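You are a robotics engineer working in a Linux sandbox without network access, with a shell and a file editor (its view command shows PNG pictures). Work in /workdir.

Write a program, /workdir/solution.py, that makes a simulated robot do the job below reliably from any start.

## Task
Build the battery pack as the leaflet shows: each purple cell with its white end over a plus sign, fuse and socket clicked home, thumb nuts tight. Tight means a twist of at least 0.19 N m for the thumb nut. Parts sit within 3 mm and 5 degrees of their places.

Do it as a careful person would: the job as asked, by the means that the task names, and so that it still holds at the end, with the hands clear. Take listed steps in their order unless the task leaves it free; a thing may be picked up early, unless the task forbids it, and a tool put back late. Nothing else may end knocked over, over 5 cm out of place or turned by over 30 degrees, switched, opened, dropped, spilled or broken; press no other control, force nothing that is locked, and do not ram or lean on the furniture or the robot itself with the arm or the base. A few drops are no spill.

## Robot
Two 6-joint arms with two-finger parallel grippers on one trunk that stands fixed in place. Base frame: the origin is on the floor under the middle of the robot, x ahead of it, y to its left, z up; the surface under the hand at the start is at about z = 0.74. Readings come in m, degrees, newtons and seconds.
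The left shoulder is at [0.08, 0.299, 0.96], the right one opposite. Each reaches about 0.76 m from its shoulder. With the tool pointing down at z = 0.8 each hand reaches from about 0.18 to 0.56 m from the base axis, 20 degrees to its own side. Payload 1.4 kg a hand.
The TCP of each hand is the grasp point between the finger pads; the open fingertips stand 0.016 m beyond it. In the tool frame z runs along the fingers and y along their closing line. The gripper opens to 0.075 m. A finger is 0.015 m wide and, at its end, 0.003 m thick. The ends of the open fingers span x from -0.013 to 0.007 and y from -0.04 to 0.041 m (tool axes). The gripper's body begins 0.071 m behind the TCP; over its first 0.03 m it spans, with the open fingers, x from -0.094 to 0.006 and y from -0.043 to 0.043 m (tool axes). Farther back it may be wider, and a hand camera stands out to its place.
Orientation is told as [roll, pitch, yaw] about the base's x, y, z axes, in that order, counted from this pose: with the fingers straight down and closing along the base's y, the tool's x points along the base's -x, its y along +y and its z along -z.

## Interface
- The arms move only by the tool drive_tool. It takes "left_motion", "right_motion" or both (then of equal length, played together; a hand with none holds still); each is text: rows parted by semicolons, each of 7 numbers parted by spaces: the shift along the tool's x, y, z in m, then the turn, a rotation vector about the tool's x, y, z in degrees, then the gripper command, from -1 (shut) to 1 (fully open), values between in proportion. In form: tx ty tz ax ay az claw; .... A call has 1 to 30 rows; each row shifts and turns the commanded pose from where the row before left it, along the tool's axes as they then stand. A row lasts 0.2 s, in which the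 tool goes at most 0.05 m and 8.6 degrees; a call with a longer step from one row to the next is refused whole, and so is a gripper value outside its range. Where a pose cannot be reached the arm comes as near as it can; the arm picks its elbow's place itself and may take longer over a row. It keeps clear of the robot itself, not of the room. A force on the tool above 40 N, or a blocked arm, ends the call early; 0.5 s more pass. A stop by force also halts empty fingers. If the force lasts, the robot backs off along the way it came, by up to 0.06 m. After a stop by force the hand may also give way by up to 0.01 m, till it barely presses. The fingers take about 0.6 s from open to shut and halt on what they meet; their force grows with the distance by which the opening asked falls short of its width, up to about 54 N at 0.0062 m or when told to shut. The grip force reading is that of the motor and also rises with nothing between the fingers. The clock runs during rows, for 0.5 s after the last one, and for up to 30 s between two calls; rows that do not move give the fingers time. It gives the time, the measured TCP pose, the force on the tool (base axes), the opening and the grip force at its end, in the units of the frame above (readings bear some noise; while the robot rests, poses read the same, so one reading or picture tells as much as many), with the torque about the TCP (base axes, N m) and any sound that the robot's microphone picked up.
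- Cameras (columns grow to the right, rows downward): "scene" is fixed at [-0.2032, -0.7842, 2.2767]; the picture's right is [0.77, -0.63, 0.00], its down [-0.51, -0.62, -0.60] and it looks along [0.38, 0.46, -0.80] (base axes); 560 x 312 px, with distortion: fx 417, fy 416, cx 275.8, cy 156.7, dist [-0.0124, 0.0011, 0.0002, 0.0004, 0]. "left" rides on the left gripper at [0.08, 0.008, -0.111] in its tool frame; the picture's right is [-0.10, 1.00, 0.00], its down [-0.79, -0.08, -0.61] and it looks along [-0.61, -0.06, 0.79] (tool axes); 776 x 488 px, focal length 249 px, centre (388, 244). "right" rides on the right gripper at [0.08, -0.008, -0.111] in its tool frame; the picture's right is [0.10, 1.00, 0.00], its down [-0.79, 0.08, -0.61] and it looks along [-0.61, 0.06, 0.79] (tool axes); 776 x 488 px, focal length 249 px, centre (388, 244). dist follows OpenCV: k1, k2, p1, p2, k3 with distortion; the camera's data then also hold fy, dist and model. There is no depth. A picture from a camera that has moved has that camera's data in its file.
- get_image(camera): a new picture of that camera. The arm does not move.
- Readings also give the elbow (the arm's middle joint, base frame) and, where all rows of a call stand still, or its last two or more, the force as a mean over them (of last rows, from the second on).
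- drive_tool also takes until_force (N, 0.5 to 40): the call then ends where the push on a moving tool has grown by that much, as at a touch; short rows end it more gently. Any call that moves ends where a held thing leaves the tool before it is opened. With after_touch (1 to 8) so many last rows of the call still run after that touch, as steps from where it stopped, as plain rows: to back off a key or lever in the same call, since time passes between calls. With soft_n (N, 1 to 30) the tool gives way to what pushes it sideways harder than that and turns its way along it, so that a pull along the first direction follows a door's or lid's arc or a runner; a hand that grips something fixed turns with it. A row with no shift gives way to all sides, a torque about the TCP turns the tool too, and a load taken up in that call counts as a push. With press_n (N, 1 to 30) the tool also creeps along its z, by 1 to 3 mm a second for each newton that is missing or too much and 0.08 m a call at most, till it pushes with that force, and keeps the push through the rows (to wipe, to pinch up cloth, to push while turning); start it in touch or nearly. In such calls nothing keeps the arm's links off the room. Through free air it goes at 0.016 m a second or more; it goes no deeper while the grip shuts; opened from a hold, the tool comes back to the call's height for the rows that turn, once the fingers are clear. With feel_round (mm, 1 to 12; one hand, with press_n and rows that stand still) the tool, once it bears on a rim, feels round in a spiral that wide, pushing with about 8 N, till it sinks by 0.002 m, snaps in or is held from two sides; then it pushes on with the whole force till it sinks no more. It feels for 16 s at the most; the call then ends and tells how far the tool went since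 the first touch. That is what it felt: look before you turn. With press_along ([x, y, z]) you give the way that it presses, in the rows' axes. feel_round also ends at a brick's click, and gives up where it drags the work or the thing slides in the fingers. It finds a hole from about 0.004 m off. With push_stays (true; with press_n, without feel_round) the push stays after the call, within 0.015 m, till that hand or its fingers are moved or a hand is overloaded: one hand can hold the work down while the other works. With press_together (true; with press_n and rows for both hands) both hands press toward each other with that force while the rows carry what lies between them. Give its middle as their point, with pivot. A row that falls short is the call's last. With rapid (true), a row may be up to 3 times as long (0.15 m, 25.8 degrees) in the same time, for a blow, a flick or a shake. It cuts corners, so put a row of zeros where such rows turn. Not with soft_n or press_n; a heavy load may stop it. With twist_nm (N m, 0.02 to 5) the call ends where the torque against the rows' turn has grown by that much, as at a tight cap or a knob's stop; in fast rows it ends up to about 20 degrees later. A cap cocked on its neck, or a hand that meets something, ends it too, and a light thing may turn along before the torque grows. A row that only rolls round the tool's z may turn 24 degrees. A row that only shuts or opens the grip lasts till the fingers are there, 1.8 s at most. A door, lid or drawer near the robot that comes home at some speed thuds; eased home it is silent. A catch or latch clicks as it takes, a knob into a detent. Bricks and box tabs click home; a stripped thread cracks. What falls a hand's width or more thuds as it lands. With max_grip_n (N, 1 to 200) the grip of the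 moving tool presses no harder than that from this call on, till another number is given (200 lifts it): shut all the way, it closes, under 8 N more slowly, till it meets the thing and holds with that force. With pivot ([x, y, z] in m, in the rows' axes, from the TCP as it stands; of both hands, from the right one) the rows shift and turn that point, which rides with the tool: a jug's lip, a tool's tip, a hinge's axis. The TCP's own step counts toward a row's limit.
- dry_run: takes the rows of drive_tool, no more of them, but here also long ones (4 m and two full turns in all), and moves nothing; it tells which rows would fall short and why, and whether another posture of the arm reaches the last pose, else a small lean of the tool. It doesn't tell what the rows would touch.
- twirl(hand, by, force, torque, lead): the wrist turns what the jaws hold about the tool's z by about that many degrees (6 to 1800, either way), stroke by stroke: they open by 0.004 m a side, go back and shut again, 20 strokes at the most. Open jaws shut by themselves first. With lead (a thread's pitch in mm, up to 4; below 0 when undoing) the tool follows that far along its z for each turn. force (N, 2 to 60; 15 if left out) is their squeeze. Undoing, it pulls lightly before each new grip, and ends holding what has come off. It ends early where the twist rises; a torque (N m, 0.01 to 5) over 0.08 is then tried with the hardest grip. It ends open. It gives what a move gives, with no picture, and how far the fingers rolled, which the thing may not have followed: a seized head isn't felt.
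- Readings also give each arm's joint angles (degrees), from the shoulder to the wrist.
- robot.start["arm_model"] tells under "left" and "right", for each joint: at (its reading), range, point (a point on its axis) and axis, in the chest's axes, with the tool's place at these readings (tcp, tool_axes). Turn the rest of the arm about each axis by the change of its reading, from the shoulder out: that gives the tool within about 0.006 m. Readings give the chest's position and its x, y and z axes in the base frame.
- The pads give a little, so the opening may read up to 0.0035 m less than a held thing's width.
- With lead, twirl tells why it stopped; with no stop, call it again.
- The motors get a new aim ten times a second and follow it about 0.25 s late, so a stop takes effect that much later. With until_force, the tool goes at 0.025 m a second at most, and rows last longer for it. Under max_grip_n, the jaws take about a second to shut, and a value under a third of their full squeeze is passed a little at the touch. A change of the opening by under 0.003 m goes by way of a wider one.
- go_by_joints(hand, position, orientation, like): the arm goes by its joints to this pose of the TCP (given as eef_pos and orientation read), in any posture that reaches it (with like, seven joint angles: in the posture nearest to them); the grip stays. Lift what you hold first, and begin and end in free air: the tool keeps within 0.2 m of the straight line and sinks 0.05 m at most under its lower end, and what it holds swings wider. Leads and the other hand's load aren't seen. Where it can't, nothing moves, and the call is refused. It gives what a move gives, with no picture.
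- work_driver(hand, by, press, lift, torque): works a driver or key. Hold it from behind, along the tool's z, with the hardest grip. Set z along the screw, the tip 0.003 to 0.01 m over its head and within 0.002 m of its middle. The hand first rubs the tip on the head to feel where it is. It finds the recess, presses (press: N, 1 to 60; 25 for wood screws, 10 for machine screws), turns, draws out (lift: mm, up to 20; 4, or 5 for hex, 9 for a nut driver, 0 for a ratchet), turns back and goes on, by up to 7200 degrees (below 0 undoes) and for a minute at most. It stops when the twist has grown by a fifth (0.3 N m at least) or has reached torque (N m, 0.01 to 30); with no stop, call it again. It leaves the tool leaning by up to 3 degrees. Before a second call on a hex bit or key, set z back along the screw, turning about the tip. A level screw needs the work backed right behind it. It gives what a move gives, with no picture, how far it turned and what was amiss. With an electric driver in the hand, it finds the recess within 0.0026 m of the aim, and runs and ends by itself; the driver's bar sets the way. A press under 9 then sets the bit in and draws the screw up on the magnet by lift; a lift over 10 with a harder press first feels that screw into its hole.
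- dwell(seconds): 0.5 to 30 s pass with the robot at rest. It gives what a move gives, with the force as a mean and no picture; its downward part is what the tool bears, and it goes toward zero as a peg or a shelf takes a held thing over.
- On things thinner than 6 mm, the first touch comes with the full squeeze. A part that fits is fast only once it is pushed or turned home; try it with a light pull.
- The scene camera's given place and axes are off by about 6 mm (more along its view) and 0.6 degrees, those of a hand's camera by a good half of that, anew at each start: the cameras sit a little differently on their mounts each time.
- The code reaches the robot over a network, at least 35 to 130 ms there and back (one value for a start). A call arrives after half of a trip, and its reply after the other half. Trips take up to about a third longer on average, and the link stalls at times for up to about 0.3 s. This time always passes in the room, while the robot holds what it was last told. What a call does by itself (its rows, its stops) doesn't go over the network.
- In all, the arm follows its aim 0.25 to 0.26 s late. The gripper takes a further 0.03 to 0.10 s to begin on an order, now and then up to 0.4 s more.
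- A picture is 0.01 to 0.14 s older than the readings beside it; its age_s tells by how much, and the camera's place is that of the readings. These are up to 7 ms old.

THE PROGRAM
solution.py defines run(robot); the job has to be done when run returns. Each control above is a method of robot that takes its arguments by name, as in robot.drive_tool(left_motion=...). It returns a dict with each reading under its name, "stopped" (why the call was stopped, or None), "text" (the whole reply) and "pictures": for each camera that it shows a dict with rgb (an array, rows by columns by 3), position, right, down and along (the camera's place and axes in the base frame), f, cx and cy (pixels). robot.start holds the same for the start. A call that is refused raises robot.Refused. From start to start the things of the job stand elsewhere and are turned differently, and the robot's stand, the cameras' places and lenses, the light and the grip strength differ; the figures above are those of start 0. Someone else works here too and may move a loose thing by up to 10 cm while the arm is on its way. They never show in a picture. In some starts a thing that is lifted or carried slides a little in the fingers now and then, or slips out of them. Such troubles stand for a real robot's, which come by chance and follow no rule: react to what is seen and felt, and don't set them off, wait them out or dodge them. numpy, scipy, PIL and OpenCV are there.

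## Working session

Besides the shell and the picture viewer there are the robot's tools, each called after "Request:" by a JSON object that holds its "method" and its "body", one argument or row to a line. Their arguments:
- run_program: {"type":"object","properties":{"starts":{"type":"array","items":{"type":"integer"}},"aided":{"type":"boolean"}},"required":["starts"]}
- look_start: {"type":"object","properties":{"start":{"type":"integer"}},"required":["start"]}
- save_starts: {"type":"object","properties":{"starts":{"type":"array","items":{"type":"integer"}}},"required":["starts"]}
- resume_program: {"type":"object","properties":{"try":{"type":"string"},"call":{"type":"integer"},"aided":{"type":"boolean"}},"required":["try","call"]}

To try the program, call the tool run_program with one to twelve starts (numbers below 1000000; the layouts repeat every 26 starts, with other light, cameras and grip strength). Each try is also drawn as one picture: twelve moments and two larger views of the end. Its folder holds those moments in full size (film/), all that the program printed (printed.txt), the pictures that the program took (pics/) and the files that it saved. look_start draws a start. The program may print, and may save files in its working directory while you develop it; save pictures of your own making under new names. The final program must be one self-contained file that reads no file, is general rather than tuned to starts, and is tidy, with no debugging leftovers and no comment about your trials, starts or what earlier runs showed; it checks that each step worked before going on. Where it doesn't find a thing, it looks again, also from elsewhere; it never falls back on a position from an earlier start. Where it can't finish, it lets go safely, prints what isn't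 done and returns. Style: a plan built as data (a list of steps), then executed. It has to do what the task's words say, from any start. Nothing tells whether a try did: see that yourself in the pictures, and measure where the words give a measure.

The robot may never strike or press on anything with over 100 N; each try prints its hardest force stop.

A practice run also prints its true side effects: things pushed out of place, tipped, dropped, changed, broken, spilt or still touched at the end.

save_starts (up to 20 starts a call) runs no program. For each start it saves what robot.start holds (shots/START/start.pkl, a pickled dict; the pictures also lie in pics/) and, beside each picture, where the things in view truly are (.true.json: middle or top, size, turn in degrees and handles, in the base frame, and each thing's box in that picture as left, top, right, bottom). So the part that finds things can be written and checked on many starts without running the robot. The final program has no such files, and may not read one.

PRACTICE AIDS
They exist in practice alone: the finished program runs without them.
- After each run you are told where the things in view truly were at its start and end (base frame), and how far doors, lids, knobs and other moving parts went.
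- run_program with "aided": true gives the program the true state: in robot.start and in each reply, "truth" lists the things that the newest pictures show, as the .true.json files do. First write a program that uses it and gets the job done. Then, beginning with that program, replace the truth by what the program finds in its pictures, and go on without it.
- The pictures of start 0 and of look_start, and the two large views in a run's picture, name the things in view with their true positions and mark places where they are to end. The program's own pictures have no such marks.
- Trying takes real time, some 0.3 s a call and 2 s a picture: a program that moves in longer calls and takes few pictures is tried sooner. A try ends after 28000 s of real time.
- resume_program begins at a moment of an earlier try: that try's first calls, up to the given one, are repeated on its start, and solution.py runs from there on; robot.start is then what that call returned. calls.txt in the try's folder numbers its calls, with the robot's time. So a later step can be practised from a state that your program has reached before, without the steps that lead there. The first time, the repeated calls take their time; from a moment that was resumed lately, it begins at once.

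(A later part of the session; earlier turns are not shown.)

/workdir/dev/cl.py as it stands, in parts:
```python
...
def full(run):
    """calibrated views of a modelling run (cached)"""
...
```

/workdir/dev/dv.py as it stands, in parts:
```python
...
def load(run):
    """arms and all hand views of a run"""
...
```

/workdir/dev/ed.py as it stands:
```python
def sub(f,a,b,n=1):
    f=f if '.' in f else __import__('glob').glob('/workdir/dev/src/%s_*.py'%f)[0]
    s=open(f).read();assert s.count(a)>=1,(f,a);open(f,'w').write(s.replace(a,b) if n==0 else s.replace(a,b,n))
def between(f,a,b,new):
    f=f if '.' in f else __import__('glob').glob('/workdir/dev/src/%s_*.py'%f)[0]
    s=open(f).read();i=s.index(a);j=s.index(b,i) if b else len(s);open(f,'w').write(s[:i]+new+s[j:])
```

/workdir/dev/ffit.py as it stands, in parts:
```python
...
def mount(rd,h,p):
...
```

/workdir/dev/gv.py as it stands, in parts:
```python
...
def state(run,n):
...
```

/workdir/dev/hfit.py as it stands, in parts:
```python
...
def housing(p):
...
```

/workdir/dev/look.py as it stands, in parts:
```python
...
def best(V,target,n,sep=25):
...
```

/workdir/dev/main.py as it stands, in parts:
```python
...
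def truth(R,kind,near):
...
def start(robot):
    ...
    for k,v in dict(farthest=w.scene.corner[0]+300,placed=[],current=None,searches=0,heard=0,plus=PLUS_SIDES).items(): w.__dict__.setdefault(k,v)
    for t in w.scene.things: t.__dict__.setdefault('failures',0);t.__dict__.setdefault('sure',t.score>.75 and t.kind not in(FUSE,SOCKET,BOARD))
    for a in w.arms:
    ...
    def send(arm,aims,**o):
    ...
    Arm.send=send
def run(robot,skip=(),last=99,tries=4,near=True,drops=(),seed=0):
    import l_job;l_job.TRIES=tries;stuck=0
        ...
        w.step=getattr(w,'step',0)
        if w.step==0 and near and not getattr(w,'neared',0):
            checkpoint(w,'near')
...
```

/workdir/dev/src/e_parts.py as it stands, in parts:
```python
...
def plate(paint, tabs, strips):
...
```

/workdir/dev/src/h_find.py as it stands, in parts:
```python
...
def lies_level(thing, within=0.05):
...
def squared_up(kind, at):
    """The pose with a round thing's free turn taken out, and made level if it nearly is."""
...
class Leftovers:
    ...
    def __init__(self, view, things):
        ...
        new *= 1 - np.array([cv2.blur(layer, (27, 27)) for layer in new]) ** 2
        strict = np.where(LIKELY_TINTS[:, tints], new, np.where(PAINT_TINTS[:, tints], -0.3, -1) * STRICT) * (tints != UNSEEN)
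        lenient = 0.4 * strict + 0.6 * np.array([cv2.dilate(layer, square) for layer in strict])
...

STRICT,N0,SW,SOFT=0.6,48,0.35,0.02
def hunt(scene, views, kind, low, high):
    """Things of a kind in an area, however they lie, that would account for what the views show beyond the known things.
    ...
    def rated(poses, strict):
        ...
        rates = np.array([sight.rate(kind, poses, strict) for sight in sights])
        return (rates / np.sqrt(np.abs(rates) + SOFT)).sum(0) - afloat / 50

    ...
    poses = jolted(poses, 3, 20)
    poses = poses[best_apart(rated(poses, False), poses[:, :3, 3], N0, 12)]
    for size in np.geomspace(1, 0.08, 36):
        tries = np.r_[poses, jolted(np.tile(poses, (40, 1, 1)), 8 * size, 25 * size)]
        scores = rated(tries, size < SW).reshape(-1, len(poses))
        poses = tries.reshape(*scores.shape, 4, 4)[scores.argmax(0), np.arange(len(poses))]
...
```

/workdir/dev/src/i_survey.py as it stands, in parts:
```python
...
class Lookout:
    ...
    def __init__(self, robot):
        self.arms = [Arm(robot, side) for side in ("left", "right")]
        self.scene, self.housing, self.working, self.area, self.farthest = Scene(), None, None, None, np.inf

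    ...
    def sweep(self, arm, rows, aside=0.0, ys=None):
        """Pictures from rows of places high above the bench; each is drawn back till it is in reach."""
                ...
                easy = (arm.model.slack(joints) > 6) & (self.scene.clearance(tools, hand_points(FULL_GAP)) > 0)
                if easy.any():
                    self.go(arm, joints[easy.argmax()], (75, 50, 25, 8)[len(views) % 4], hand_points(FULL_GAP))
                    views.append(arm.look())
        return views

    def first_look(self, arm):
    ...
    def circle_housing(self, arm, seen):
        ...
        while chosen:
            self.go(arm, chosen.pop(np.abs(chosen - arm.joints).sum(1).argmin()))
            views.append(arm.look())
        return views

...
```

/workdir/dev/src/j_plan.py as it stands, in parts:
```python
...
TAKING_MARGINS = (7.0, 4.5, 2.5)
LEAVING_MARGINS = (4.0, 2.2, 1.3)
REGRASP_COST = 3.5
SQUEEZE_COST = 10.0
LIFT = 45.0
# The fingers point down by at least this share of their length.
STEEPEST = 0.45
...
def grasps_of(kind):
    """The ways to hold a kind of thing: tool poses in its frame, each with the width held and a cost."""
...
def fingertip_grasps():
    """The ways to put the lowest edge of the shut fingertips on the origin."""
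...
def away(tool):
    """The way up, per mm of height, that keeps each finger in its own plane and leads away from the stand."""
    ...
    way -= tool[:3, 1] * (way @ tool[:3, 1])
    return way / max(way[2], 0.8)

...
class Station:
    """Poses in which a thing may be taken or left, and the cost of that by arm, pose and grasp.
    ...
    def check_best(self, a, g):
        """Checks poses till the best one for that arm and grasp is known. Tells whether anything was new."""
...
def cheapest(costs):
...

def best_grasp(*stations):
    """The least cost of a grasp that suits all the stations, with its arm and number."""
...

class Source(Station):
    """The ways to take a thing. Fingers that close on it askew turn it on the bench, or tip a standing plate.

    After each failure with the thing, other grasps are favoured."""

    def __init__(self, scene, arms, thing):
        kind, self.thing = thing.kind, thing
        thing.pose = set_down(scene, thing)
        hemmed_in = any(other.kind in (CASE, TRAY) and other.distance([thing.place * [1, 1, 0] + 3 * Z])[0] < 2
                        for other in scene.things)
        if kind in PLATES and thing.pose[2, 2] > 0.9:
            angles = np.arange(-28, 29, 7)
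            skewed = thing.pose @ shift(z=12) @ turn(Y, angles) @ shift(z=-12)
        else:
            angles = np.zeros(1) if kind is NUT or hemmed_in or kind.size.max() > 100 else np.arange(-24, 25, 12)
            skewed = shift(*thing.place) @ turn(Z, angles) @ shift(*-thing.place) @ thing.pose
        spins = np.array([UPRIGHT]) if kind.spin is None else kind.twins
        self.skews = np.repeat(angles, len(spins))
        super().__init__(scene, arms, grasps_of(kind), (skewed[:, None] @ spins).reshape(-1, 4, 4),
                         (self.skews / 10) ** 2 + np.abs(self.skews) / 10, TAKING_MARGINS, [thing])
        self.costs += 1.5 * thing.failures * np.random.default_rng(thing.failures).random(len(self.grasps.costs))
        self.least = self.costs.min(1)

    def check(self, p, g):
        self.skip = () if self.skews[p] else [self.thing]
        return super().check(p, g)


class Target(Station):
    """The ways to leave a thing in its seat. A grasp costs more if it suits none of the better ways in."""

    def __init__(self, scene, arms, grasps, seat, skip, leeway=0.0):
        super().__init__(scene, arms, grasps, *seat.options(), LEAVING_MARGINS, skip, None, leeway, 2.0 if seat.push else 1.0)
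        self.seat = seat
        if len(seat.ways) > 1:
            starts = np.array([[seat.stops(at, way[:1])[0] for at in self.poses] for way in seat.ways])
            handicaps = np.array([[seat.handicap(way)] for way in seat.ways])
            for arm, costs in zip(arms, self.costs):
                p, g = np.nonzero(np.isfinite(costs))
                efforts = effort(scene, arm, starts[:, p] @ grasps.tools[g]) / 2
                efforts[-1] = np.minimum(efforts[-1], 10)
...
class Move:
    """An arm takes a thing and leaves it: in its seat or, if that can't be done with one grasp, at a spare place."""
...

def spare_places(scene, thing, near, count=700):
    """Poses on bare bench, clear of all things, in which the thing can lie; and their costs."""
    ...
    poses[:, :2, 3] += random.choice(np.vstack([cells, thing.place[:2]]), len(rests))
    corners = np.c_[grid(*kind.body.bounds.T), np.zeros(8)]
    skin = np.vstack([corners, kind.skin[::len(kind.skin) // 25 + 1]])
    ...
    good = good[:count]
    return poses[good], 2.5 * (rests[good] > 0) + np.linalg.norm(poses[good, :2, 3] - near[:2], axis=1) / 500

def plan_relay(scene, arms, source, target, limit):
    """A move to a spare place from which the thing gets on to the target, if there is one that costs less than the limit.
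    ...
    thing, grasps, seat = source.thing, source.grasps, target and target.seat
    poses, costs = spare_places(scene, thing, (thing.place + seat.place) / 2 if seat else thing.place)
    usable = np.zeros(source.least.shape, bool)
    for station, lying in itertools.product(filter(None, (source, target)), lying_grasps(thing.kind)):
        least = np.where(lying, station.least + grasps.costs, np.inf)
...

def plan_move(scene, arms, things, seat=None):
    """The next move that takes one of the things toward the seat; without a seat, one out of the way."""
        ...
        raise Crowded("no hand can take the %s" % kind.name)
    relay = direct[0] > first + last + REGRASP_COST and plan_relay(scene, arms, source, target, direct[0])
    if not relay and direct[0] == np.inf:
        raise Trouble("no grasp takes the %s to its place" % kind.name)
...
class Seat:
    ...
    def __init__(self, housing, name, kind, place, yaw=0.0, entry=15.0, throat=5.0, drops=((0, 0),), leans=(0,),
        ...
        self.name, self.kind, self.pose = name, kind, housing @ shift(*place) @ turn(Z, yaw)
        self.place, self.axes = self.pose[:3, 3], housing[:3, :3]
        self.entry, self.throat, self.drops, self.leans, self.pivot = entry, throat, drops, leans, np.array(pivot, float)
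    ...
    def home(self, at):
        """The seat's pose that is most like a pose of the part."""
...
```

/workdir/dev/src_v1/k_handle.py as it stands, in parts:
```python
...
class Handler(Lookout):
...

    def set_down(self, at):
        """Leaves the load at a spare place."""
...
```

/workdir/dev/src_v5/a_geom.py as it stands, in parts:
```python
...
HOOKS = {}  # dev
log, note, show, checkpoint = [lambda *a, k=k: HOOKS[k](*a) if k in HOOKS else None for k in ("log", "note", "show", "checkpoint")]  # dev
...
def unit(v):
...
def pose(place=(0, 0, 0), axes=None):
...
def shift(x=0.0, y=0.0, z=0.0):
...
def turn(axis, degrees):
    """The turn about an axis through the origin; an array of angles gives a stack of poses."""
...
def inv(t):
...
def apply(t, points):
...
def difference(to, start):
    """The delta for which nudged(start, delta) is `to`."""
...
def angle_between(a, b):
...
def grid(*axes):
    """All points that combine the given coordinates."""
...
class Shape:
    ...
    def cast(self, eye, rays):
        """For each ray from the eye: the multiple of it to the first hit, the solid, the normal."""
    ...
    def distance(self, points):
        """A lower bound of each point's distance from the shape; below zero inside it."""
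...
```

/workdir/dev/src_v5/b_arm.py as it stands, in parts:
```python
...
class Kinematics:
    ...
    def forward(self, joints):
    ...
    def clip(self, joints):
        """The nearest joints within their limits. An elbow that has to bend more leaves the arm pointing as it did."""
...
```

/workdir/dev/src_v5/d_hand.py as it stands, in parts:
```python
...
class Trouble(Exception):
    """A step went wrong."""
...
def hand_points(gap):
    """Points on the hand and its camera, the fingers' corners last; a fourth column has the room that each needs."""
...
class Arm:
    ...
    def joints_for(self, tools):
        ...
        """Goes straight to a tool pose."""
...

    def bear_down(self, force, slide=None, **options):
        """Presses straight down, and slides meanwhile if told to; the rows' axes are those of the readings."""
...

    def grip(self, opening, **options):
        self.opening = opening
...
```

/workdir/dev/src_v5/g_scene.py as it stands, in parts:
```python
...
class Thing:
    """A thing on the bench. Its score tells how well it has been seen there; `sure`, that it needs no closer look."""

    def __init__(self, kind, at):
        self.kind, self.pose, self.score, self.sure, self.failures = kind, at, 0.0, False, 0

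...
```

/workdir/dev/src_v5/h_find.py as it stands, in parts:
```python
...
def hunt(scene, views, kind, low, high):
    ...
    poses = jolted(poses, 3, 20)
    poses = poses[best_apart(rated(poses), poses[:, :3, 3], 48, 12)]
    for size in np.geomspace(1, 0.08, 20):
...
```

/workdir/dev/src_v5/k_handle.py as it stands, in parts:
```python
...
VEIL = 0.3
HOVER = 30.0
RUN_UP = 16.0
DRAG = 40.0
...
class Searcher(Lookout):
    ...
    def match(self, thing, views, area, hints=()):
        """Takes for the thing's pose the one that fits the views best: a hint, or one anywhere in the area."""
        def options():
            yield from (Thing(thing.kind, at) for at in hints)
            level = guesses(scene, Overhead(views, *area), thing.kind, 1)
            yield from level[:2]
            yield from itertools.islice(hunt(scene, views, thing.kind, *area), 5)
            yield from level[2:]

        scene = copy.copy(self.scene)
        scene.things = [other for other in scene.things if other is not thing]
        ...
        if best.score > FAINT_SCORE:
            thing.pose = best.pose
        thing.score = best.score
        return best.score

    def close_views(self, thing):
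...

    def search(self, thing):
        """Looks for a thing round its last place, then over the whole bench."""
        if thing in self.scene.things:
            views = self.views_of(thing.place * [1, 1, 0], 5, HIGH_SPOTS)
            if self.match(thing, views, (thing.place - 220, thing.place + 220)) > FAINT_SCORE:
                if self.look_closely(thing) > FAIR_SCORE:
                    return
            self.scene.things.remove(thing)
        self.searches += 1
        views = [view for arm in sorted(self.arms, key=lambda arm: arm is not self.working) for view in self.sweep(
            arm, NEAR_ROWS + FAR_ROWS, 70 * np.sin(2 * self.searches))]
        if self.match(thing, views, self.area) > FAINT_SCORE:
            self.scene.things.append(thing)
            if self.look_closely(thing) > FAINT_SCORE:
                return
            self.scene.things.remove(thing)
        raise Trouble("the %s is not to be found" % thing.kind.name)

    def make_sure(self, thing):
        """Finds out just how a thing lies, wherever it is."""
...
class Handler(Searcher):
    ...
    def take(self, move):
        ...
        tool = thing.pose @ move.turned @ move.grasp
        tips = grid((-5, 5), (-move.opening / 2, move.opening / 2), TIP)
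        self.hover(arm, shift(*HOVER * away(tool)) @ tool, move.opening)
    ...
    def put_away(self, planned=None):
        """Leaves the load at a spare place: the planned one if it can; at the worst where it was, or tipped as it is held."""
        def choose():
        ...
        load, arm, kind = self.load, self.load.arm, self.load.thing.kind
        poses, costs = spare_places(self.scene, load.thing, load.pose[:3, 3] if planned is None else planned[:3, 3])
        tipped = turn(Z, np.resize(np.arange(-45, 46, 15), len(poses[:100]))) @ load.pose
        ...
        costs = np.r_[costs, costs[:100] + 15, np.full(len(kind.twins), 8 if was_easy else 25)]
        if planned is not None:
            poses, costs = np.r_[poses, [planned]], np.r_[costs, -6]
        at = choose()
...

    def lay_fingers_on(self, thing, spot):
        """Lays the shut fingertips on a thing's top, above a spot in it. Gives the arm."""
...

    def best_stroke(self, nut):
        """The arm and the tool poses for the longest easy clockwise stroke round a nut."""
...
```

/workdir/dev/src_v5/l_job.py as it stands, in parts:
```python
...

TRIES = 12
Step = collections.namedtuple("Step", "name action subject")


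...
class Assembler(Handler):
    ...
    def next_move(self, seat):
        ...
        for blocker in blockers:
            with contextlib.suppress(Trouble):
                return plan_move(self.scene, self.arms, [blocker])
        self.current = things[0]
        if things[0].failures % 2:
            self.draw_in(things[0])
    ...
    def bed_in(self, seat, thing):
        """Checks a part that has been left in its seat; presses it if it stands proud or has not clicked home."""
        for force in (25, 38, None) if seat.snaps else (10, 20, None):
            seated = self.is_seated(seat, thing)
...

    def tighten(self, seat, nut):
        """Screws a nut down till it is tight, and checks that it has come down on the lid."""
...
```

```bash
cd /workdir/dev; python - <<'E'
from ed import *
# hunt constants
sub('h','STRICT,N0,SW,SOFT=0.6,48,0.35,0.02\n','')
sub('h','np.where(PAINT_TINTS[:, tints], -0.3, -1) * STRICT)','np.where(PAINT_TINTS[:, tints], -0.2, -0.6))')
sub('h','+ SOFT))','+ 0.02))');sub('h',', N0, 12)',', 48, 12)');sub('h','size < SW','size < 0.35')
# 1: sweeps
sub('i','''        self.scene, self.housing, self.working, self.area, self.farthest = Scene(), None, None, None, np.inf''','''        self.scene, self.housing, self.working, self.area, self.farthest = Scene(), None, self.arms[1], None, np.inf''')
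sub('i','''                if easy.any():
                    self.go(arm, joints[easy.argmax()], (75, 50, 25, 8)[len(views) % 4], hand_points(FULL_GAP))
                    views.append(arm.look())
''','''                if easy.any():
                    with contextlib.suppress(Trouble):
                        self.go(arm, joints[easy.argmax()], (75, 50, 25, 8)[len(views) % 4], hand_points(FULL_GAP))
                        views.append(arm.look())
''')
sub('i','''            self.go(arm, chosen.pop(np.abs(chosen - arm.joints).sum(1).argmin()))
            views.append(arm.look())
''','''            with contextlib.suppress(Trouble):
                self.go(arm, chosen.pop(np.abs(chosen - arm.joints).sum(1).argmin()))
                views.append(arm.look())
''')
# things remember grasps
sub('g','''    """A thing on the bench. Its score tells how well it has been seen there; `sure`, that it needs no closer look."""''','''    """A thing on the bench. Its score tells how well it has been seen there; `sure`, that it needs no closer look.

    `tried` lists the tool poses with which it was to be taken so far."""''')
sub('g','''self.kind, self.pose, self.score, self.sure, self.failures = kind, at, 0.0, False, 0''','''self.kind, self.pose, self.score, self.sure, self.failures, self.tried = kind, at, 0.0, False, 0, []''')
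sub('main.py',"t.__dict__.setdefault('failures',0);","t.__dict__.setdefault('failures',0);t.__dict__.setdefault('tried',[]);")
sub('k','''        tips = grid((-5, 5), (-move''','''        thing.tried.append(tool)
        tips = grid((-5, 5), (-move''')
sub('k','HOVER = 30.0\n','')
sub('j','LIFT = 45.0\n','LIFT, HOVER = 45.0, 30.0\n')
sub('j','''    return way / max(way[2], 0.8)''','''    return way / max(way[2], 0.8 * np.linalg.norm(way))''')
between('j','def best_grasp','def set_down','''def best_grasp(*stations, among=True):
    """The least cost of a grasp that suits all the stations, with its arm and number."""
    while True:
        costs = np.where(among, sum(station.least for station in stations) + stations[0].grasps.costs, np.inf)
        a, g = cheapest(costs)
        if costs[a, g] == np.inf or not any(station.check_best(a, g) for station in stations):
            return costs[a, g], a, g


''')
between('j','class Source(','class Target(','''class Source(Station):
    """The ways to take a thing. Fingers that close on it askew turn it on the bench, or tip a plate.

    A grasp costs more if the thing would be hidden from the camera; after a failure, if it is like those tried."""

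    def __init__(self, scene, arms, thing):
        kind, self.thing, self.eye = thing.kind, thing, arms[0].mount[:3, 3]
        thing.pose = set_down(scene, thing)
        hemmed_in = any(other.kind in (CASE, TRAY) and other.distance([thing.place * [1, 1, 0] + 3 * Z])[0] < 2
                        for other in scene.things)
        if kind in PLATES:
            angles = np.arange(-35, 36, 7)
            skewed = thing.pose @ shift(z=12) @ turn(Y, angles) @ shift(z=-12)
        else:
            angles = np.zeros(1) if kind is NUT or hemmed_in or kind.size.max() > 100 else np.arange(-24, 25, 12)
            skewed = shift(*thing.place) @ turn(Z, angles) @ shift(*-thing.place) @ thing.pose
        spins = np.array([UPRIGHT]) if kind.spin is None else kind.twins
        self.skews = np.repeat(angles, len(spins))
        super().__init__(scene, arms, grasps_of(kind), (skewed[:, None] @ spins).reshape(-1, 4, 4),
                         (self.skews / 10) ** 2 + np.abs(self.skews) / 10, TAKING_MARGINS, [thing])
        if kind in PLATES:
            self.costs[:, np.outer(self.skews != 0, self.grasps.widths > THIN)] = np.inf
        if thing.failures:
            self.costs += thing.failures * np.random.default_rng(thing.failures).random(len(self.grasps.costs))
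            for tool in thing.tried:
                likeness = np.einsum("pij,gjk,ik->pg", self.poses[:, :3, :3], self.grasps.tools[:, :3, :3], tool[:3, :3])
                self.costs += 1.5 * np.maximum(likeness - 2, 0)
        self.least = self.costs.min(1)

    def tightness(self, tool, width):
        cost, opening = super().tightness(tool, width)
        sight = np.linspace(apply(tool, (0, 0, TIP - 8)), apply(tool, self.eye) + HOVER * away(tool), 60)[4:]
        return cost + 4 * (self.scene.clearance(UPRIGHT, np.c_[sight, np.zeros(56)], [self.thing], 2)[0] < 1), opening

    def check(self, p, g):
        self.skip = () if self.skews[p] else [self.thing]
        return super().check(p, g)


''')
sub('j','SQUEEZE_COST = 10.0\n','SQUEEZE_COST = 10.0\nTHIN = 6.0\n')
between('j','def spare_places','    corners = np.c_[grid(*kind.body','''def spare_places(scene, thing, now, near, count=800):
    """Poses on bare bench, clear of all things, in which the thing can be left; and their costs.

    In most it lies at rest. In some it is tipped much as it is now, and will tumble over."""
    kind, random = thing.kind, np.random.default_rng(len(scene.things) + int(thing.place[0]))
    cells = np.argwhere(scene.bare > 16) * scene.area.step + scene.area.low
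    cells = cells[(cells[:, 0] < 600) & (np.linalg.norm(cells - near[:2], axis=1) < 450)]
    tumbling = turn(Z, random.uniform(0, 360, 2)) @ turn(X, 20) @ turn(Z, random.uniform(0, 360, 2)) @ now
    ways, others = np.r_[kind.all_rests, tumbling, [now]], len(kind.all_rests) - 1
    ways[:, :2, 3], ways[:, 2, 3] = 0, -(ways[:, 2, :3] @ kind.body.corners.T).min(1)
    chosen = random.choice(len(ways), 6 * count, p=unit(np.r_[3.0, np.ones(others), 0.6, 0.6, 0.9]) ** 2)
    poses = turn(Z, random.uniform(0, 360, len(chosen))) @ ways[chosen]
    poses[:, :2, 3] += random.choice(np.vstack([cells, thing.place[:2]]), len(chosen))
''')
sub('j','''    return poses[good], 2.5 * (rests[good] > 0) + np''','''    costs = np.r_[0, np.full(others, 2.5), 15, 15, 18][chosen[good]]
    return poses[good], costs + np''')
sub('j','spare_places(scene, thing, (thing.place + seat','spare_places(scene, thing, thing.pose, (thing.place + seat')
sub('j','''    usable = np.zeros(source.least.shape, bool)
''','''    usable = source.least + grasps.costs < best_grasp(source)[0] + 1
''')
sub('j','''def plan_move(''','''def plan_perch(scene, arms, source, housing):
    """A plate that lies flat can't be taken by its edge. This move lays it across the walls, where fingers get under it."""
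    kind, grasps = source.thing.kind, source.grasps
    poses = [housing @ shift(x, -95, 32.3) @ turn(Z, yaw) @ turn(Y, 90) for x in (-25, 25) for yaw in (80, 100, 260, 280)]
    costs = [best_grasp(Source(scene, arms, Thing(kind, at)), among=grasps.widths < THIN)[0] for at in poses]
    perch = Station(scene, arms, grasps, np.concatenate(np.array(poses)[:, None] @ kind.twins),
                    np.repeat(costs, len(kind.twins)), LEAVING_MARGINS, [source.thing], leeway=0.7)
    cost, a, g = best_grasp(source, perch)
    log("  perch", cost, np.round(costs, 1).tolist())  # dev
    return cost < np.inf and Move(arms, source, a, g, perch.poses[perch.costs[a, :, g].argmin()])


def plan_move(''')
sub('j','''    relay = direct[0] > first + last + REGRASP_COST and plan_relay(scene, arms, source, target, direct[0])
''','''    flat = seat and kind in PLATES and best_grasp(source, among=source.grasps.widths < THIN)[0] == np.inf
    relay = (flat and plan_perch(scene, arms, source, seat.housing)
             or direct[0] > first + last + REGRASP_COST and plan_relay(scene, arms, source, target, direct[0]))
''')
sub('j','''        self.place, self.axes = self.pose[:3, 3], housing[:3, :3]''','''        self.housing, self.place, self.axes = housing, self.pose[:3, 3], housing[:3, :3]''')
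between('k','''        poses, costs = spare_places(self.scene, load.thing''','''        if planned is not None''','''        poses, costs = spare_places(self.scene, load.thing, load.pose, (load.pose if planned is None else planned)[:3, 3])
        was_easy = lies_level(load.thing) and not self.over_housing(load.thing.place)
        poses = np.r_[poses, load.thing.pose @ kind.twins]
        costs = np.r_[costs, np.full(len(kind.twins), 8 if was_easy else 25)]
''')
sub('k','''the planned one if it can; at the worst where it was, or tipped as it is held."""''','''the planned one if it can; at the worst where it was."""''')
sub('k','np.r_[costs, -6]','np.r_[costs, -6 - 12 * self.over_housing(planned[:3, 3])]')
# leads
sub('k','''one anywhere in the area."""
        def options():''','''one anywhere in the area.

        If none fits and there is no hint, takes the one that would account for most of what is left over."""
        def options():''')
sub('k','''            yield from itertools.islice(hunt(scene, views, thing.kind, *area), 5)
            yield from level[2:]

        scene = copy.copy(self.scene)''','''            leads.extend(itertools.islice(hunt(scene, views, thing.kind, *area), 5))
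            yield from leads + level[2:]

        scene, leads = copy.copy(self.scene), []''')
sub('k','''            thing.pose = best.pose
        thing.score''','''            thing.pose = best.pose
        elif leads and not hints:
            thing.pose = leads[0].pose
        thing.score''')
between('k','    def search(','    def make_sure','''    def search(self, thing):
        """Looks for a thing round its last place, then over the whole bench; each time also closely, where it seems to be."""
        if thing in self.scene.things:
            self.match(thing, self.views_of(thing.place * [1, 1, 0], 5, HIGH_SPOTS), (thing.place - 220, thing.place + 220))
            if self.look_closely(thing) > FAIR_SCORE:
                return
            self.scene.things.remove(thing)
        self.searches += 1
        views = [view for arm in sorted(self.arms, key=lambda arm: arm is not self.working) for view in self.sweep(
            arm, NEAR_ROWS + FAR_ROWS, 70 * np.sin(2 * self.searches))]
        enough = FAINT_SCORE if self.match(thing, views, self.area) > FAINT_SCORE else FAIR_SCORE
        self.scene.things.append(thing)
        if self.look_closely(thing) < enough:
            self.scene.things.remove(thing)
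            raise Trouble("the %s is not to be found" % thing.kind.name)

''')
# pressing
between('d','    def bear_down','    def grip','''    def bear_down(self, force, slides=np.zeros((3, 3)), **options):
        """Presses straight down, and slides along a way meanwhile if told to; the rows' axes are those of the readings."""
        here, below = self.model.forward(self.joints_for(np.array([self.tool, shift(z=-5) @ self.tool])))
        joints = self.joints_for(np.array([shift(*slide) @ self.tool for slide in slides]))
        self.send(self.aim + joints - joints[0], press_n=force,
                  press_along=unit((inv(here) @ below)[:3, 3]).tolist(), **options)

''')
between('k','    def lay_fingers_on','    def best_stroke','''    def lay_fingers_on(self, thing, spot, doubt=0.0):
        """Lays the shut fingertips on a thing's top above a spot in it, or `doubt` higher. Gives the arm, and its pose on the top."""
        eye, tips = inv(thing.pose) @ shift(*spot + 100 * Z), fingertip_grasps()
        top = shift(*spot + Z * (100 - min(thing.kind.body.cast(eye[:3, 3], -eye[None, :3, 2])[0][0], 100)))
        cost, a, g = best_grasp(Station(self.scene, self.arms, tips, [top], [0], (0.1,), [thing], leeway=1.0))
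        if cost == np.inf:
            raise Trouble("no finger gets at the %s" % thing.kind.name)
        arm, tool = self.arms[a], top @ tips.tools[g]
        log("  touch", arm.side, cost, arm.joints_for(tool).round())  # dev
        self.hover(arm, shift(z=doubt + 20) @ tool, 0)
        if self.over_housing(spot) and not doubt:
            self.sight_housing(arm)
            self.settle(arm, shift(z=8) @ arm.error @ tool, [TIP * Z], 1.0)
        arm.glide(shift(z=doubt) @ arm.error @ tool, 4, until_force=GUARD_N)
        return arm, arm.error @ tool

    def press(self, thing, force):
        """Presses a part down: in its middle, or toward its higher end."""
        size = thing.kind.size
        spots = apply(thing.pose, np.outer((0, -0.27, 0.27), size * (size > 50) * (size == size.max())))
        arm, tool = self.lay_fingers_on(thing, spots[(spots[:, 2] + (1, 0, 0)).argmax()])
        arm.bear_down(force)
        log("  pressed", difference(arm.tool, tool)[:3], arm.force)  # dev
        self.back_off(arm)

    def press_end(self, lid, spot):
        """Presses an end of the lid down, and rubs it to and fro if it stays high. Tells whether the fingers feel it down."""
        arm, tool = self.lay_fingers_on(lid, apply(lid.pose, spot), 16)
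        angles = np.linspace(0, 2 * np.pi, 30)
        loop = np.c_[np.sin(angles), 0.4 * np.sin(3 * angles), 0 * angles] @ lid.pose[:3, :3].T
        for force, reach in ((8, 0), (12, 7), (12, 11)):
            arm.bear_down(force, reach * loop[:30 if reach else 10])
            log("  end", reach, difference(arm.tool, tool)[:3], arm.force)  # dev
            down = arm.tool[2, 3] < tool[2, 3] + 4.5
            if down:
                break
        self.back_off(arm)
        return down

    def draw_in(self, thing):
        """Drags a thing that can't be taken to where there is room, best toward the robot, under the fingertips."""
        inward = unit(min((arm.model.foot - thing.place for arm in self.arms), key=np.linalg.norm) * [1, 1, 0])
        slides = turn(Z, np.arange(-150, 181, 30))[:, :3, :3] @ inward * DRAG
        rooms = self.scene.clearance([shift(*slide + 4 * Z) @ thing.pose for slide in slides], thing.kind.skin, [thing], 2)
        slide = slides[(rooms + slides @ inward / DRAG).argmax()]
        arm, tool = self.lay_fingers_on(thing, thing.place + 2 * unit(slide))
        arm.bear_down(3, np.outer(np.linspace(-0.4, 1, 30).clip(0), slide))
        log("  dragged", rooms, difference(arm.tool, tool)[:3], arm.force)  # dev
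        self.back_off(arm)
        thing.pose, thing.sure = shift(*slide / 2) @ thing.pose, False

''')
sub('l','''        for force in (25, 38, None)''','''        if seat.kind is LID:
            return self.bed_lid(seat, thing)
        for force in (25, 38, None)''')
sub('l','''    def tighten(''','''    def bed_lid(self, seat, lid):
        """The lid wedges on its studs easily, and pictures show that badly. So both ends are pressed, and felt to be down."""
        lid.pose = seat.home(lid.pose)
        for _ in range(2):
            if all([self.press_end(lid, (0, y, 0)) for y in LID_ENDS]):
                return
        raise Trouble("the lid does not sit in its place")

    def tighten(''')
sub('l','TRIES = 12\n','TRIES = 12\nLID_ENDS = (118, -118)\n')
E
grep -n "doubt\b" src/k_handle.py | head; cat > pp.py <<'E'
from gv import *
import a_geom,time
a_geom.HOOKS["log"]=lambda *a:print("     ",*[round(float(x),1) if isinstance(x,(float,np.floating)) else x for x in a])
for run,n in (('034_start19',157),('034_start20',95),('034_start15',95),('033_start14',95),('033_start17',95)):
    w=state(run,n);sc=w.scene;w.__class__=Assembler;H=w.housing.pose;print(run,H[:3,3].round())
    for t in sc.things: t.tried=[]
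    plan=leaflet_seats(H,PLUS_SIDES)
    for k,tip in ((0,90),(1,90),(1,175)):
        s=plan[k];t=[t for t in sc.things if t.kind is s.kind][0]
        P,_=spare_places(sc,t,t.pose,t.place);p=P[3*k+tip%7]
        t.pose=turn(Z,40+70*k)@turn(Y,tip);t.pose[:3,3]=*p[:2,3],-apply(t.pose,t.kind.body.corners)[:,2].min()
        for _ in range(5):
            t0=time.process_time()
            try: m=plan_move(sc,w.arms,[t],s)
            except Trouble as e: print('TROUBLE',e);break
            print('   t %.1f'%(time.process_time()-t0),'tilt',None if m.spare is None else round(angle_between(m.spare[:3,2],Z)))
            if m.spare is None: break
            t.pose=squared_up(t.kind,m.spare)
            if not lies_level(t): t.pose=shift(*t.place[:2])@t.kind.rests[1]
        t.pose=s.pose
E
python pp.py 2>&1 | cut -c1-170 | grep -v "plan first"
```

```text
66:        def attempt(degrees, doubt, slide):
68:            pads = stiffness(np.array([4, 0.4, 4]), np.array([0.7, doubt, 0.7]))
71:            fit.merit = fit.score - 0.1 * (doubt > 2) - 0.2 * abs(change[4]) - 0.005 * np.linalg.norm(change[:3])
100:        def fit_from(offset, shape, others, doubt, reaches):
102:            prior = moved_to(stiffness(*doubt), arm.tool[:3, 3], guess[:3, 3])
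458:    def lay_fingers_on(self, thing, spot, doubt=0.0):
459:        """Lays the shut fingertips on a thing's top above a spot in it, or `doubt` higher. Gives the arm, and its pose on the top."""
467:        self.hover(arm, shift(z=doubt + 20) @ tool, 0)
468:        if self.over_housing(spot) and not doubt:
471:        arm.glide(shift(z=doubt) @ arm.error @ tool, 4, until_force=GUARD_N)
034_start19 [472. -79.   2.]
        perch 14.0 [14.1, 12.8, 14.1, 14.0, 14.6, 14.1, 13.7, 15.7]
        move blue plate [ 285. -395.    3.] right w 32.0 open 46.0 skew 0 cost 0.3 joints [-25.  18. 127.  27.   4.  23.] [ 448. -174.   34.]
   t 3.6 tilt 90
        move blue plate [ 448. -174.   34.] right w 5.2 open 19.2 skew -28 cost 13.0 joints [47. 59. 74. 79. 58. 44.] direct
   t 1.7 tilt None
        perch 18.2 [14.1, 12.8, 14.1, 14.0, 14.6, 14.1, 13.7, 15.7]
        move red plate [495. 260.   3.] left w 32.0 open 46.0 skew 0 cost 1.8 joints [-12.  32. 113.   3. -17. -31.] [ 448. -174.   34.]
   t 3.5 tilt 90
        move red plate [ 448. -174.   34.] left w 5.2 open 19.2 skew -28 cost 13.0 joints [-38.  62.  70.   6.  54. -53.] direct
   t 1.7 tilt None
        relay 101.9 then left inf usable 323
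        move red plate [ 310. -285.   16.] right w 5.2 open 14.2 skew 0 cost 2.8 joints [  3.  27. 116.  39.  -4. -18.] [360.   5.  35.]
   t 1.2 tilt 156
        perch 14.7 [14.1, 12.8, 14.1, 14.0, 14.6, 14.1, 13.7, 15.7]
        move red plate [360.   5.   3.] right w 32.0 open 46.0 skew 0 cost 0.0 joints [ 48.  48.  73.  52.  -5. -43.] [ 498. -173.   34.]
   t 3.3 tilt 90
        move red plate [ 498. -173.   34.] right w 5.2 open 19.2 skew -28 cost 13.1 joints [ -7.  62.  66.  30. -60.  18.] direct
   t 1.4 tilt None
034_start20 [426. -29.   2.]
        perch 16.3 [14.3, 13.7, 14.3, 14.7, 17.7, 14.7, 14.3, 16.1]
        move blue plate [550.  55.   3.] left w 32.0 open 46.0 skew 0 cost 0.8 joints [-22.  54.  66.  36.  15.  25.] [ 402. -124.   34.]
   t 5.3 tilt 90
        move blue plate [ 402. -124.   34.] left w 5.2 open 19.2 skew -28 cost 13.1 joints [-42.  51. 105. -32.  27. -71.] direct
   t 2.2 tilt None
        perch 15.7 [14.3, 13.7, 14.3, 14.7, 17.7, 14.7, 14.3, 16.1]
        move red plate [595. 220.   3.] left w 32.0 open 46.0 skew 0 cost 0.4 joints [-10.  66.  40.  58. -10. -28.] [ 402. -124.   34.]
   t 5.3 tilt 90
        move red plate [ 402. -124.   34.] left w 5.2 open 19.2 skew -28 cost 12.9 joints [-36.  54.  89.  -0.  54. -46.] direct
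   t 2.2 tilt None
        relay 102.0 then left inf usable 260
        move red plate [ 310. -185.   16.] right w 5.2 open 14.2 skew 0 cost 2.8 joints [ 21.  31. 109.  42.  -5.  -1.] [ 300. -120.   38.]
   t 1.9 tilt 163
        perch 15.2 [14.3, 13.7, 14.3, 14.7, 17.7, 14.7, 14.3, 16.1]
        move red plate [ 300. -120.    3.] right w 32.0 open 46.0 skew 0 cost 0.0 joints [ 40.  28. 112.  37.  -6. -52.] [ 402. -124.   34.]
   t 5.9 tilt 90
        move red plate [ 402. -124.   34.] right w 5.2 open 19.2 skew -28 cost 13.6 joints [  3.  40. 136. -39. -51.  41.] direct
   t 2.1 tilt None
034_start15 [468. -84.   2.]
TROUBLE no hand can take the blue plate
TROUBLE no hand can take the red plate
        relay 101.8 then left inf usable 298
        move red plate [355. -95.  16.] right w 5.2 open 14.2 skew 0 cost 2.8 joints [32. 42. 87. 48. -6. 14.] [ 335. -155.   43.]
   t 1.3 tilt 157
TROUBLE no hand can take the red plate
033_start14 [ 570. -146.    2.]
        perch 14.9 [14.1, 13.8, 15.1, 14.5, 21.7, 15.7, 20.6, 16.3]
        move blue plate [ 485. -140.    3.] right w 32.0 open 46.0 skew 0 cost 0.1 joints [21. 55. 60. 63. 13. 71.] [ 543. -240.   34.]
   t 3.2 tilt 90
        relay 23.2 then right 0.7 usable 321
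        move blue plate [ 543. -240.   34.] left w 5.2 open 19.2 skew -28 cost 13.1 joints [-41.  74.  48.  -4.  28. -71.] [480. -60.  16.]
   t 1.3 tilt 0
        move blue plate [480. -60.  16.] right w 5.2 open 19.2 skew 0 cost 0.4 joints [ 17.  54.  64.  62. -16. 105.] direct
   t 0.5 tilt None
        perch inf [14.1, 13.8, 15.1, 14.5, 21.7, 15.7, 20.6, 16.3]
        relay 95.8 then left inf usable 390
        move red plate [555. 255.   3.] left w 32.0 open 46.0 skew 0 cost 1.7 joints [-13.  34. 109.   2. -19. -28.] [ 470. -215.    3.]
   t 3.7 tilt 90
        perch 15.3 [14.1, 13.8, 15.1, 14.5, 21.7, 15.7, 20.6, 16.3]
        move red plate [ 470. -215.    3.] right w 32.0 open 46.0 skew 0 cost 0.3 joints [ 10.  49.  72.  64.   6. 105.] [ 543. -240.   34.]
   t 3.1 tilt 90
        move red plate [ 543. -240.   34.] right w 5.2 open 19.2 skew -28 cost 13.0 joints [30. 64. 62. 65. 62. 16.] direct
   t 1.3 tilt None
        relay 102.2 then left inf usable 319
        move red plate [ 320. -480.   16.] right w 5.2 open 14.2 skew 0 cost 2.8 joints [-28.  40.  93.  55.  -4. -48.] [ 315. -165.   31.]
   t 0.9 tilt 164
        perch 15.6 [14.1, 13.8, 15.1, 14.5, 21.7, 15.7, 20.6, 16.3]
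        move red plate [ 315. -165.    3.] right w 32.0 open 46.0 skew 0 cost 0.1 joints [ 26.  26. 115.  36. -15. -63.] [ 543. -240.   34.]
   t 3.0 tilt 90
        move red plate [ 543. -240.   34.] right w 5.2 open 19.2 skew -35 cost 18.2 joints [-13.  60.  66.  52. -59.  -7.] direct
   t 2.2 tilt None
033_start17 [521.  27.   2.]
        perch 18.5 [14.3, 13.9, 14.3, 15.2, 13.7, 14.6, 13.7, 15.8]
        move blue plate [285. 345.   3.] left w 32.0 open 46.0 skew 0 cost 2.0 joints [ 19.  16. 138.  14.  36.  68.] [498. -69.  34.]
   t 3.4 tilt 90
        move blue plate [498. -69.  34.] left w 5.2 open 19.2 skew -28 cost 13.5 joints [-26.  55.  89.  -9.  49. -45.] direct
   t 1.9 tilt None
        perch inf [14.3, 13.9, 14.3, 15.2, 13.7, 14.6, 13.7, 15.8]
        relay 75.4 then left inf usable 352
        move red plate [275. 335.   3.] left w 32.0 open 46.0 skew 0 cost 0.0 joints [  9.  24. 121.  39.   0.  -8.] [280. 270.   3.]
   t 3.9 tilt 90
        perch 16.0 [14.3, 13.9, 14.3, 15.2, 13.7, 14.6, 13.7, 15.8]
        move red plate [280. 270.   3.] left w 32.0 open 46.0 skew 0 cost 0.4 joints [  5.  17. 129.  39.  23.  99.] [498. -69.  34.]
   t 3.1 tilt 90
        move red plate [498. -69.  34.] right w 5.2 open 19.2 skew -28 cost 13.6 joints [ 10.  45. 116. -33. -45.  52.] direct
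   t 1.6 tilt None
        relay 102.1 then left inf usable 307
        move red plate [260. 345.  16.] left w 5.2 open 14.2 skew 0 cost 2.8 joints [  9.  27. 116.  41.  -5.  -7.] [400. 205.  41.]
   t 0.8 tilt 162
        perch 16.0 [14.3, 13.9, 14.3, 15.2, 13.7, 14.6, 13.7, 15.8]
        move red plate [400. 205.   3.] left w 32.0 open 46.0 skew 0 cost 0.4 joints [-7. 35. 99. 46. 23. 86.] [498. -69.  34.]
   t 3.1 tilt 90
        move red plate [498. -69.  34.] left w 5.2 open 19.2 skew -28 cost 12.9 joints [-25.  63.  65.  27.  59. -28.] direct
   t 1.7 tilt None
```

```bash
cd /workdir/dev; python - <<'E'
from ed import *
sub('j','''    tumbling = turn(Z, random.uniform(0, 360, 2)) @ turn(X, 20) @ turn(Z, random.uniform(0, 360, 2)) @ now
''','''    tumbling = now @ turn(np.eye(3)[kind.size.argmax()], np.array([-22, 22]))
''')
sub('main.py','drops=(),seed=0):','drops=(),seed=0,pre=None):')
sub('main.py','''        if w.step==0 and near''','''        if pre=='lid':
            lid=[t for t in w.placed if t.kind is LID][0];w.bed_lid(plan[14],lid);log('truth',truth(R,LID,lid.place))
        if w.step==0 and near''')
E
cat > pp2.py <<'E'
from gv import *
w=state('034_start15',95);sc=w.scene
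for t in sc.things: t.tried=[]
t=[t for t in sc.things if t.kind is BLUE_PLATE][0]
P,c=spare_places(sc,t,t.pose,t.place);P=P[np.abs(P[:,2,2])<.1]
for p in P[:8]:
    t.pose=p;print(p[:3,3].round(),best_grasp(Source(sc,w.arms,t))[0])
E
python pp2.py; python rs.py 034_start20 | tail -3; ./stub.sh "tries=6,pre='lid',last=16"
```

```text
[575. 310.   3.] 0.8835876814077507
[590. 320.   3.] 0.9846471293817173
86_near 86_blueplate 203_redplate 266_cell1 344_cell8 386_cell2 408_cell7 465_cell3 512_cell6 533_cell4 621_cell5 661_bar 721_fuse 793_socket 858_board 923_lid 988_thumbnut1 1162_end 
```

Request:
{"method": "resume_program", "body": {
  "try": "034_start20",
  "call": 988,
  "aided": true
}}

```text
start 20: the program ran to its end; ended at 2741 s after 291 calls; force stops 1, the hardest at 43 N; side effects: none; picture: runs/035_start20/film.png
truly, at the start (base frame, m): battery cell middle [0.336, 0.321, 0.753], turned -97.0 degrees; battery cell middle [0.331, 0.28, 0.753], turned -97.0 degrees; battery cell middle [0.326, 0.238, 0.753], turned -97.0 degrees; battery cell middle [0.38, 0.172, 0.752], turned -23.0 degrees; battery cell middle [0.256, 0.331, 0.753], turned -97.0 degrees; battery cell middle [0.251, 0.289, 0.753], turned -97.0 degrees; battery cell middle [0.247, 0.247, 0.753], turned -97.0 degrees; battery cell middle [0.242, 0.206, 0.753], turned -97.0 degrees; contact plate middle [0.482, 0.265, 0.761], turned -91.0 degrees; contact plate middle [0.526, 0.264, 0.761], turned -91.0 degrees; control board middle [0.182, -0.366, 0.75], turned 14.0 degrees; hold-down bar middle [0.228, -0.319, 0.747], turned -88.0 degrees; pack lid middle [0.243, -0.034, 0.759], turned -109.0 degrees; fuse middle [0.579, -0.34, 0.744], turned -18.0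 degrees; output socket middle [0.462, -0.389, 0.762], turned -31.0 degrees; thumb nut middle [0.366, -0.235, 0.75], turned 40.0 degrees
truly, at the end (base frame, m): battery cell middle [0.466, 0.212, 0.749], turned 5.0 degrees; battery cell middle [0.346, 0.256, 0.753], turned 91.0 degrees; battery cell middle [0.416, -0.07, 0.759], turned 90.0 degrees; battery cell middle [0.381, 0.175, 0.749], turned -6.0 degrees; battery cell middle [0.418, -0.004, 0.759], turned -90.0 degrees; battery cell middle [0.251, 0.288, 0.753], turned -97.0 degrees; battery cell middle [0.246, 0.247, 0.753], turned -97.0 degrees; battery cell middle [0.418, 0.063, 0.759], turned -90.0 degrees; contact plate middle [0.386, 0.215, 0.759], turned 168.0 degrees; contact plate middle [0.455, 0.007, 0.766], turned -90.0 degrees; control board middle [0.419, -0.065, 0.778], turned -124.0 degrees; hold-down bar middle [0.35, -0.115, 0.754], turned 80.0 degrees; pack lid middle [0.303, -0.024, 0.762], turned -97.0 degrees; output socket middle [0.37, -0.221, 0.758], turned 126.0 degrees; thumb nut middle [0.367, -0.235, 0.75], turned 42.0 degrees; thumb nut middle [0.445, 0.111, 0.795], turned 60.0 degrees
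thumb nut 1: the nut is not to be found
done
```

```bash
cd /workdir/dev; W=200 ./lg.sh 035_start20 988 1010 2 | head -20; python - <<'E'
from ed import *
between('k','''            down = arm.tool[2, 3] < tool''','''    def draw_in''','''            rise = arm.tool[2, 3] - tool[2, 3]
            if rise < 4.5:
                break
        self.back_off(arm)
        return abs(rise) < 4.5

''')
E
./stub.sh "tries=8,skip=range(2,14),last=15,near=False,drops=(0,1)"
```

```text
988 TEXT None | ['taken']
988 TEXT None | ['taken']
988 touch left 0.00 [-35 43 73 68 1 95]
993 end 0 [-4.8 2.9 -12.1] [-0.4 -0.2 0.8]
994 touch right 0.00 [16 36 86 61 0 94]
1001 end 0 [-1.5 1.3 -17.7] [-1.2 0 0.9]
1002 truth (([303., -24., 22]), -97.0, 1)
1002 ===== thumb nut 1 t 21 cpu 1
1010 match nut 0.65 -> [0.46, 0.42, 0.31, 0.39, 0.41, 0.42, 0.16, 0.39, 0.31, 0.3] [0.2 -3.6 3.3 -29.5 5.8 -9.9]
```

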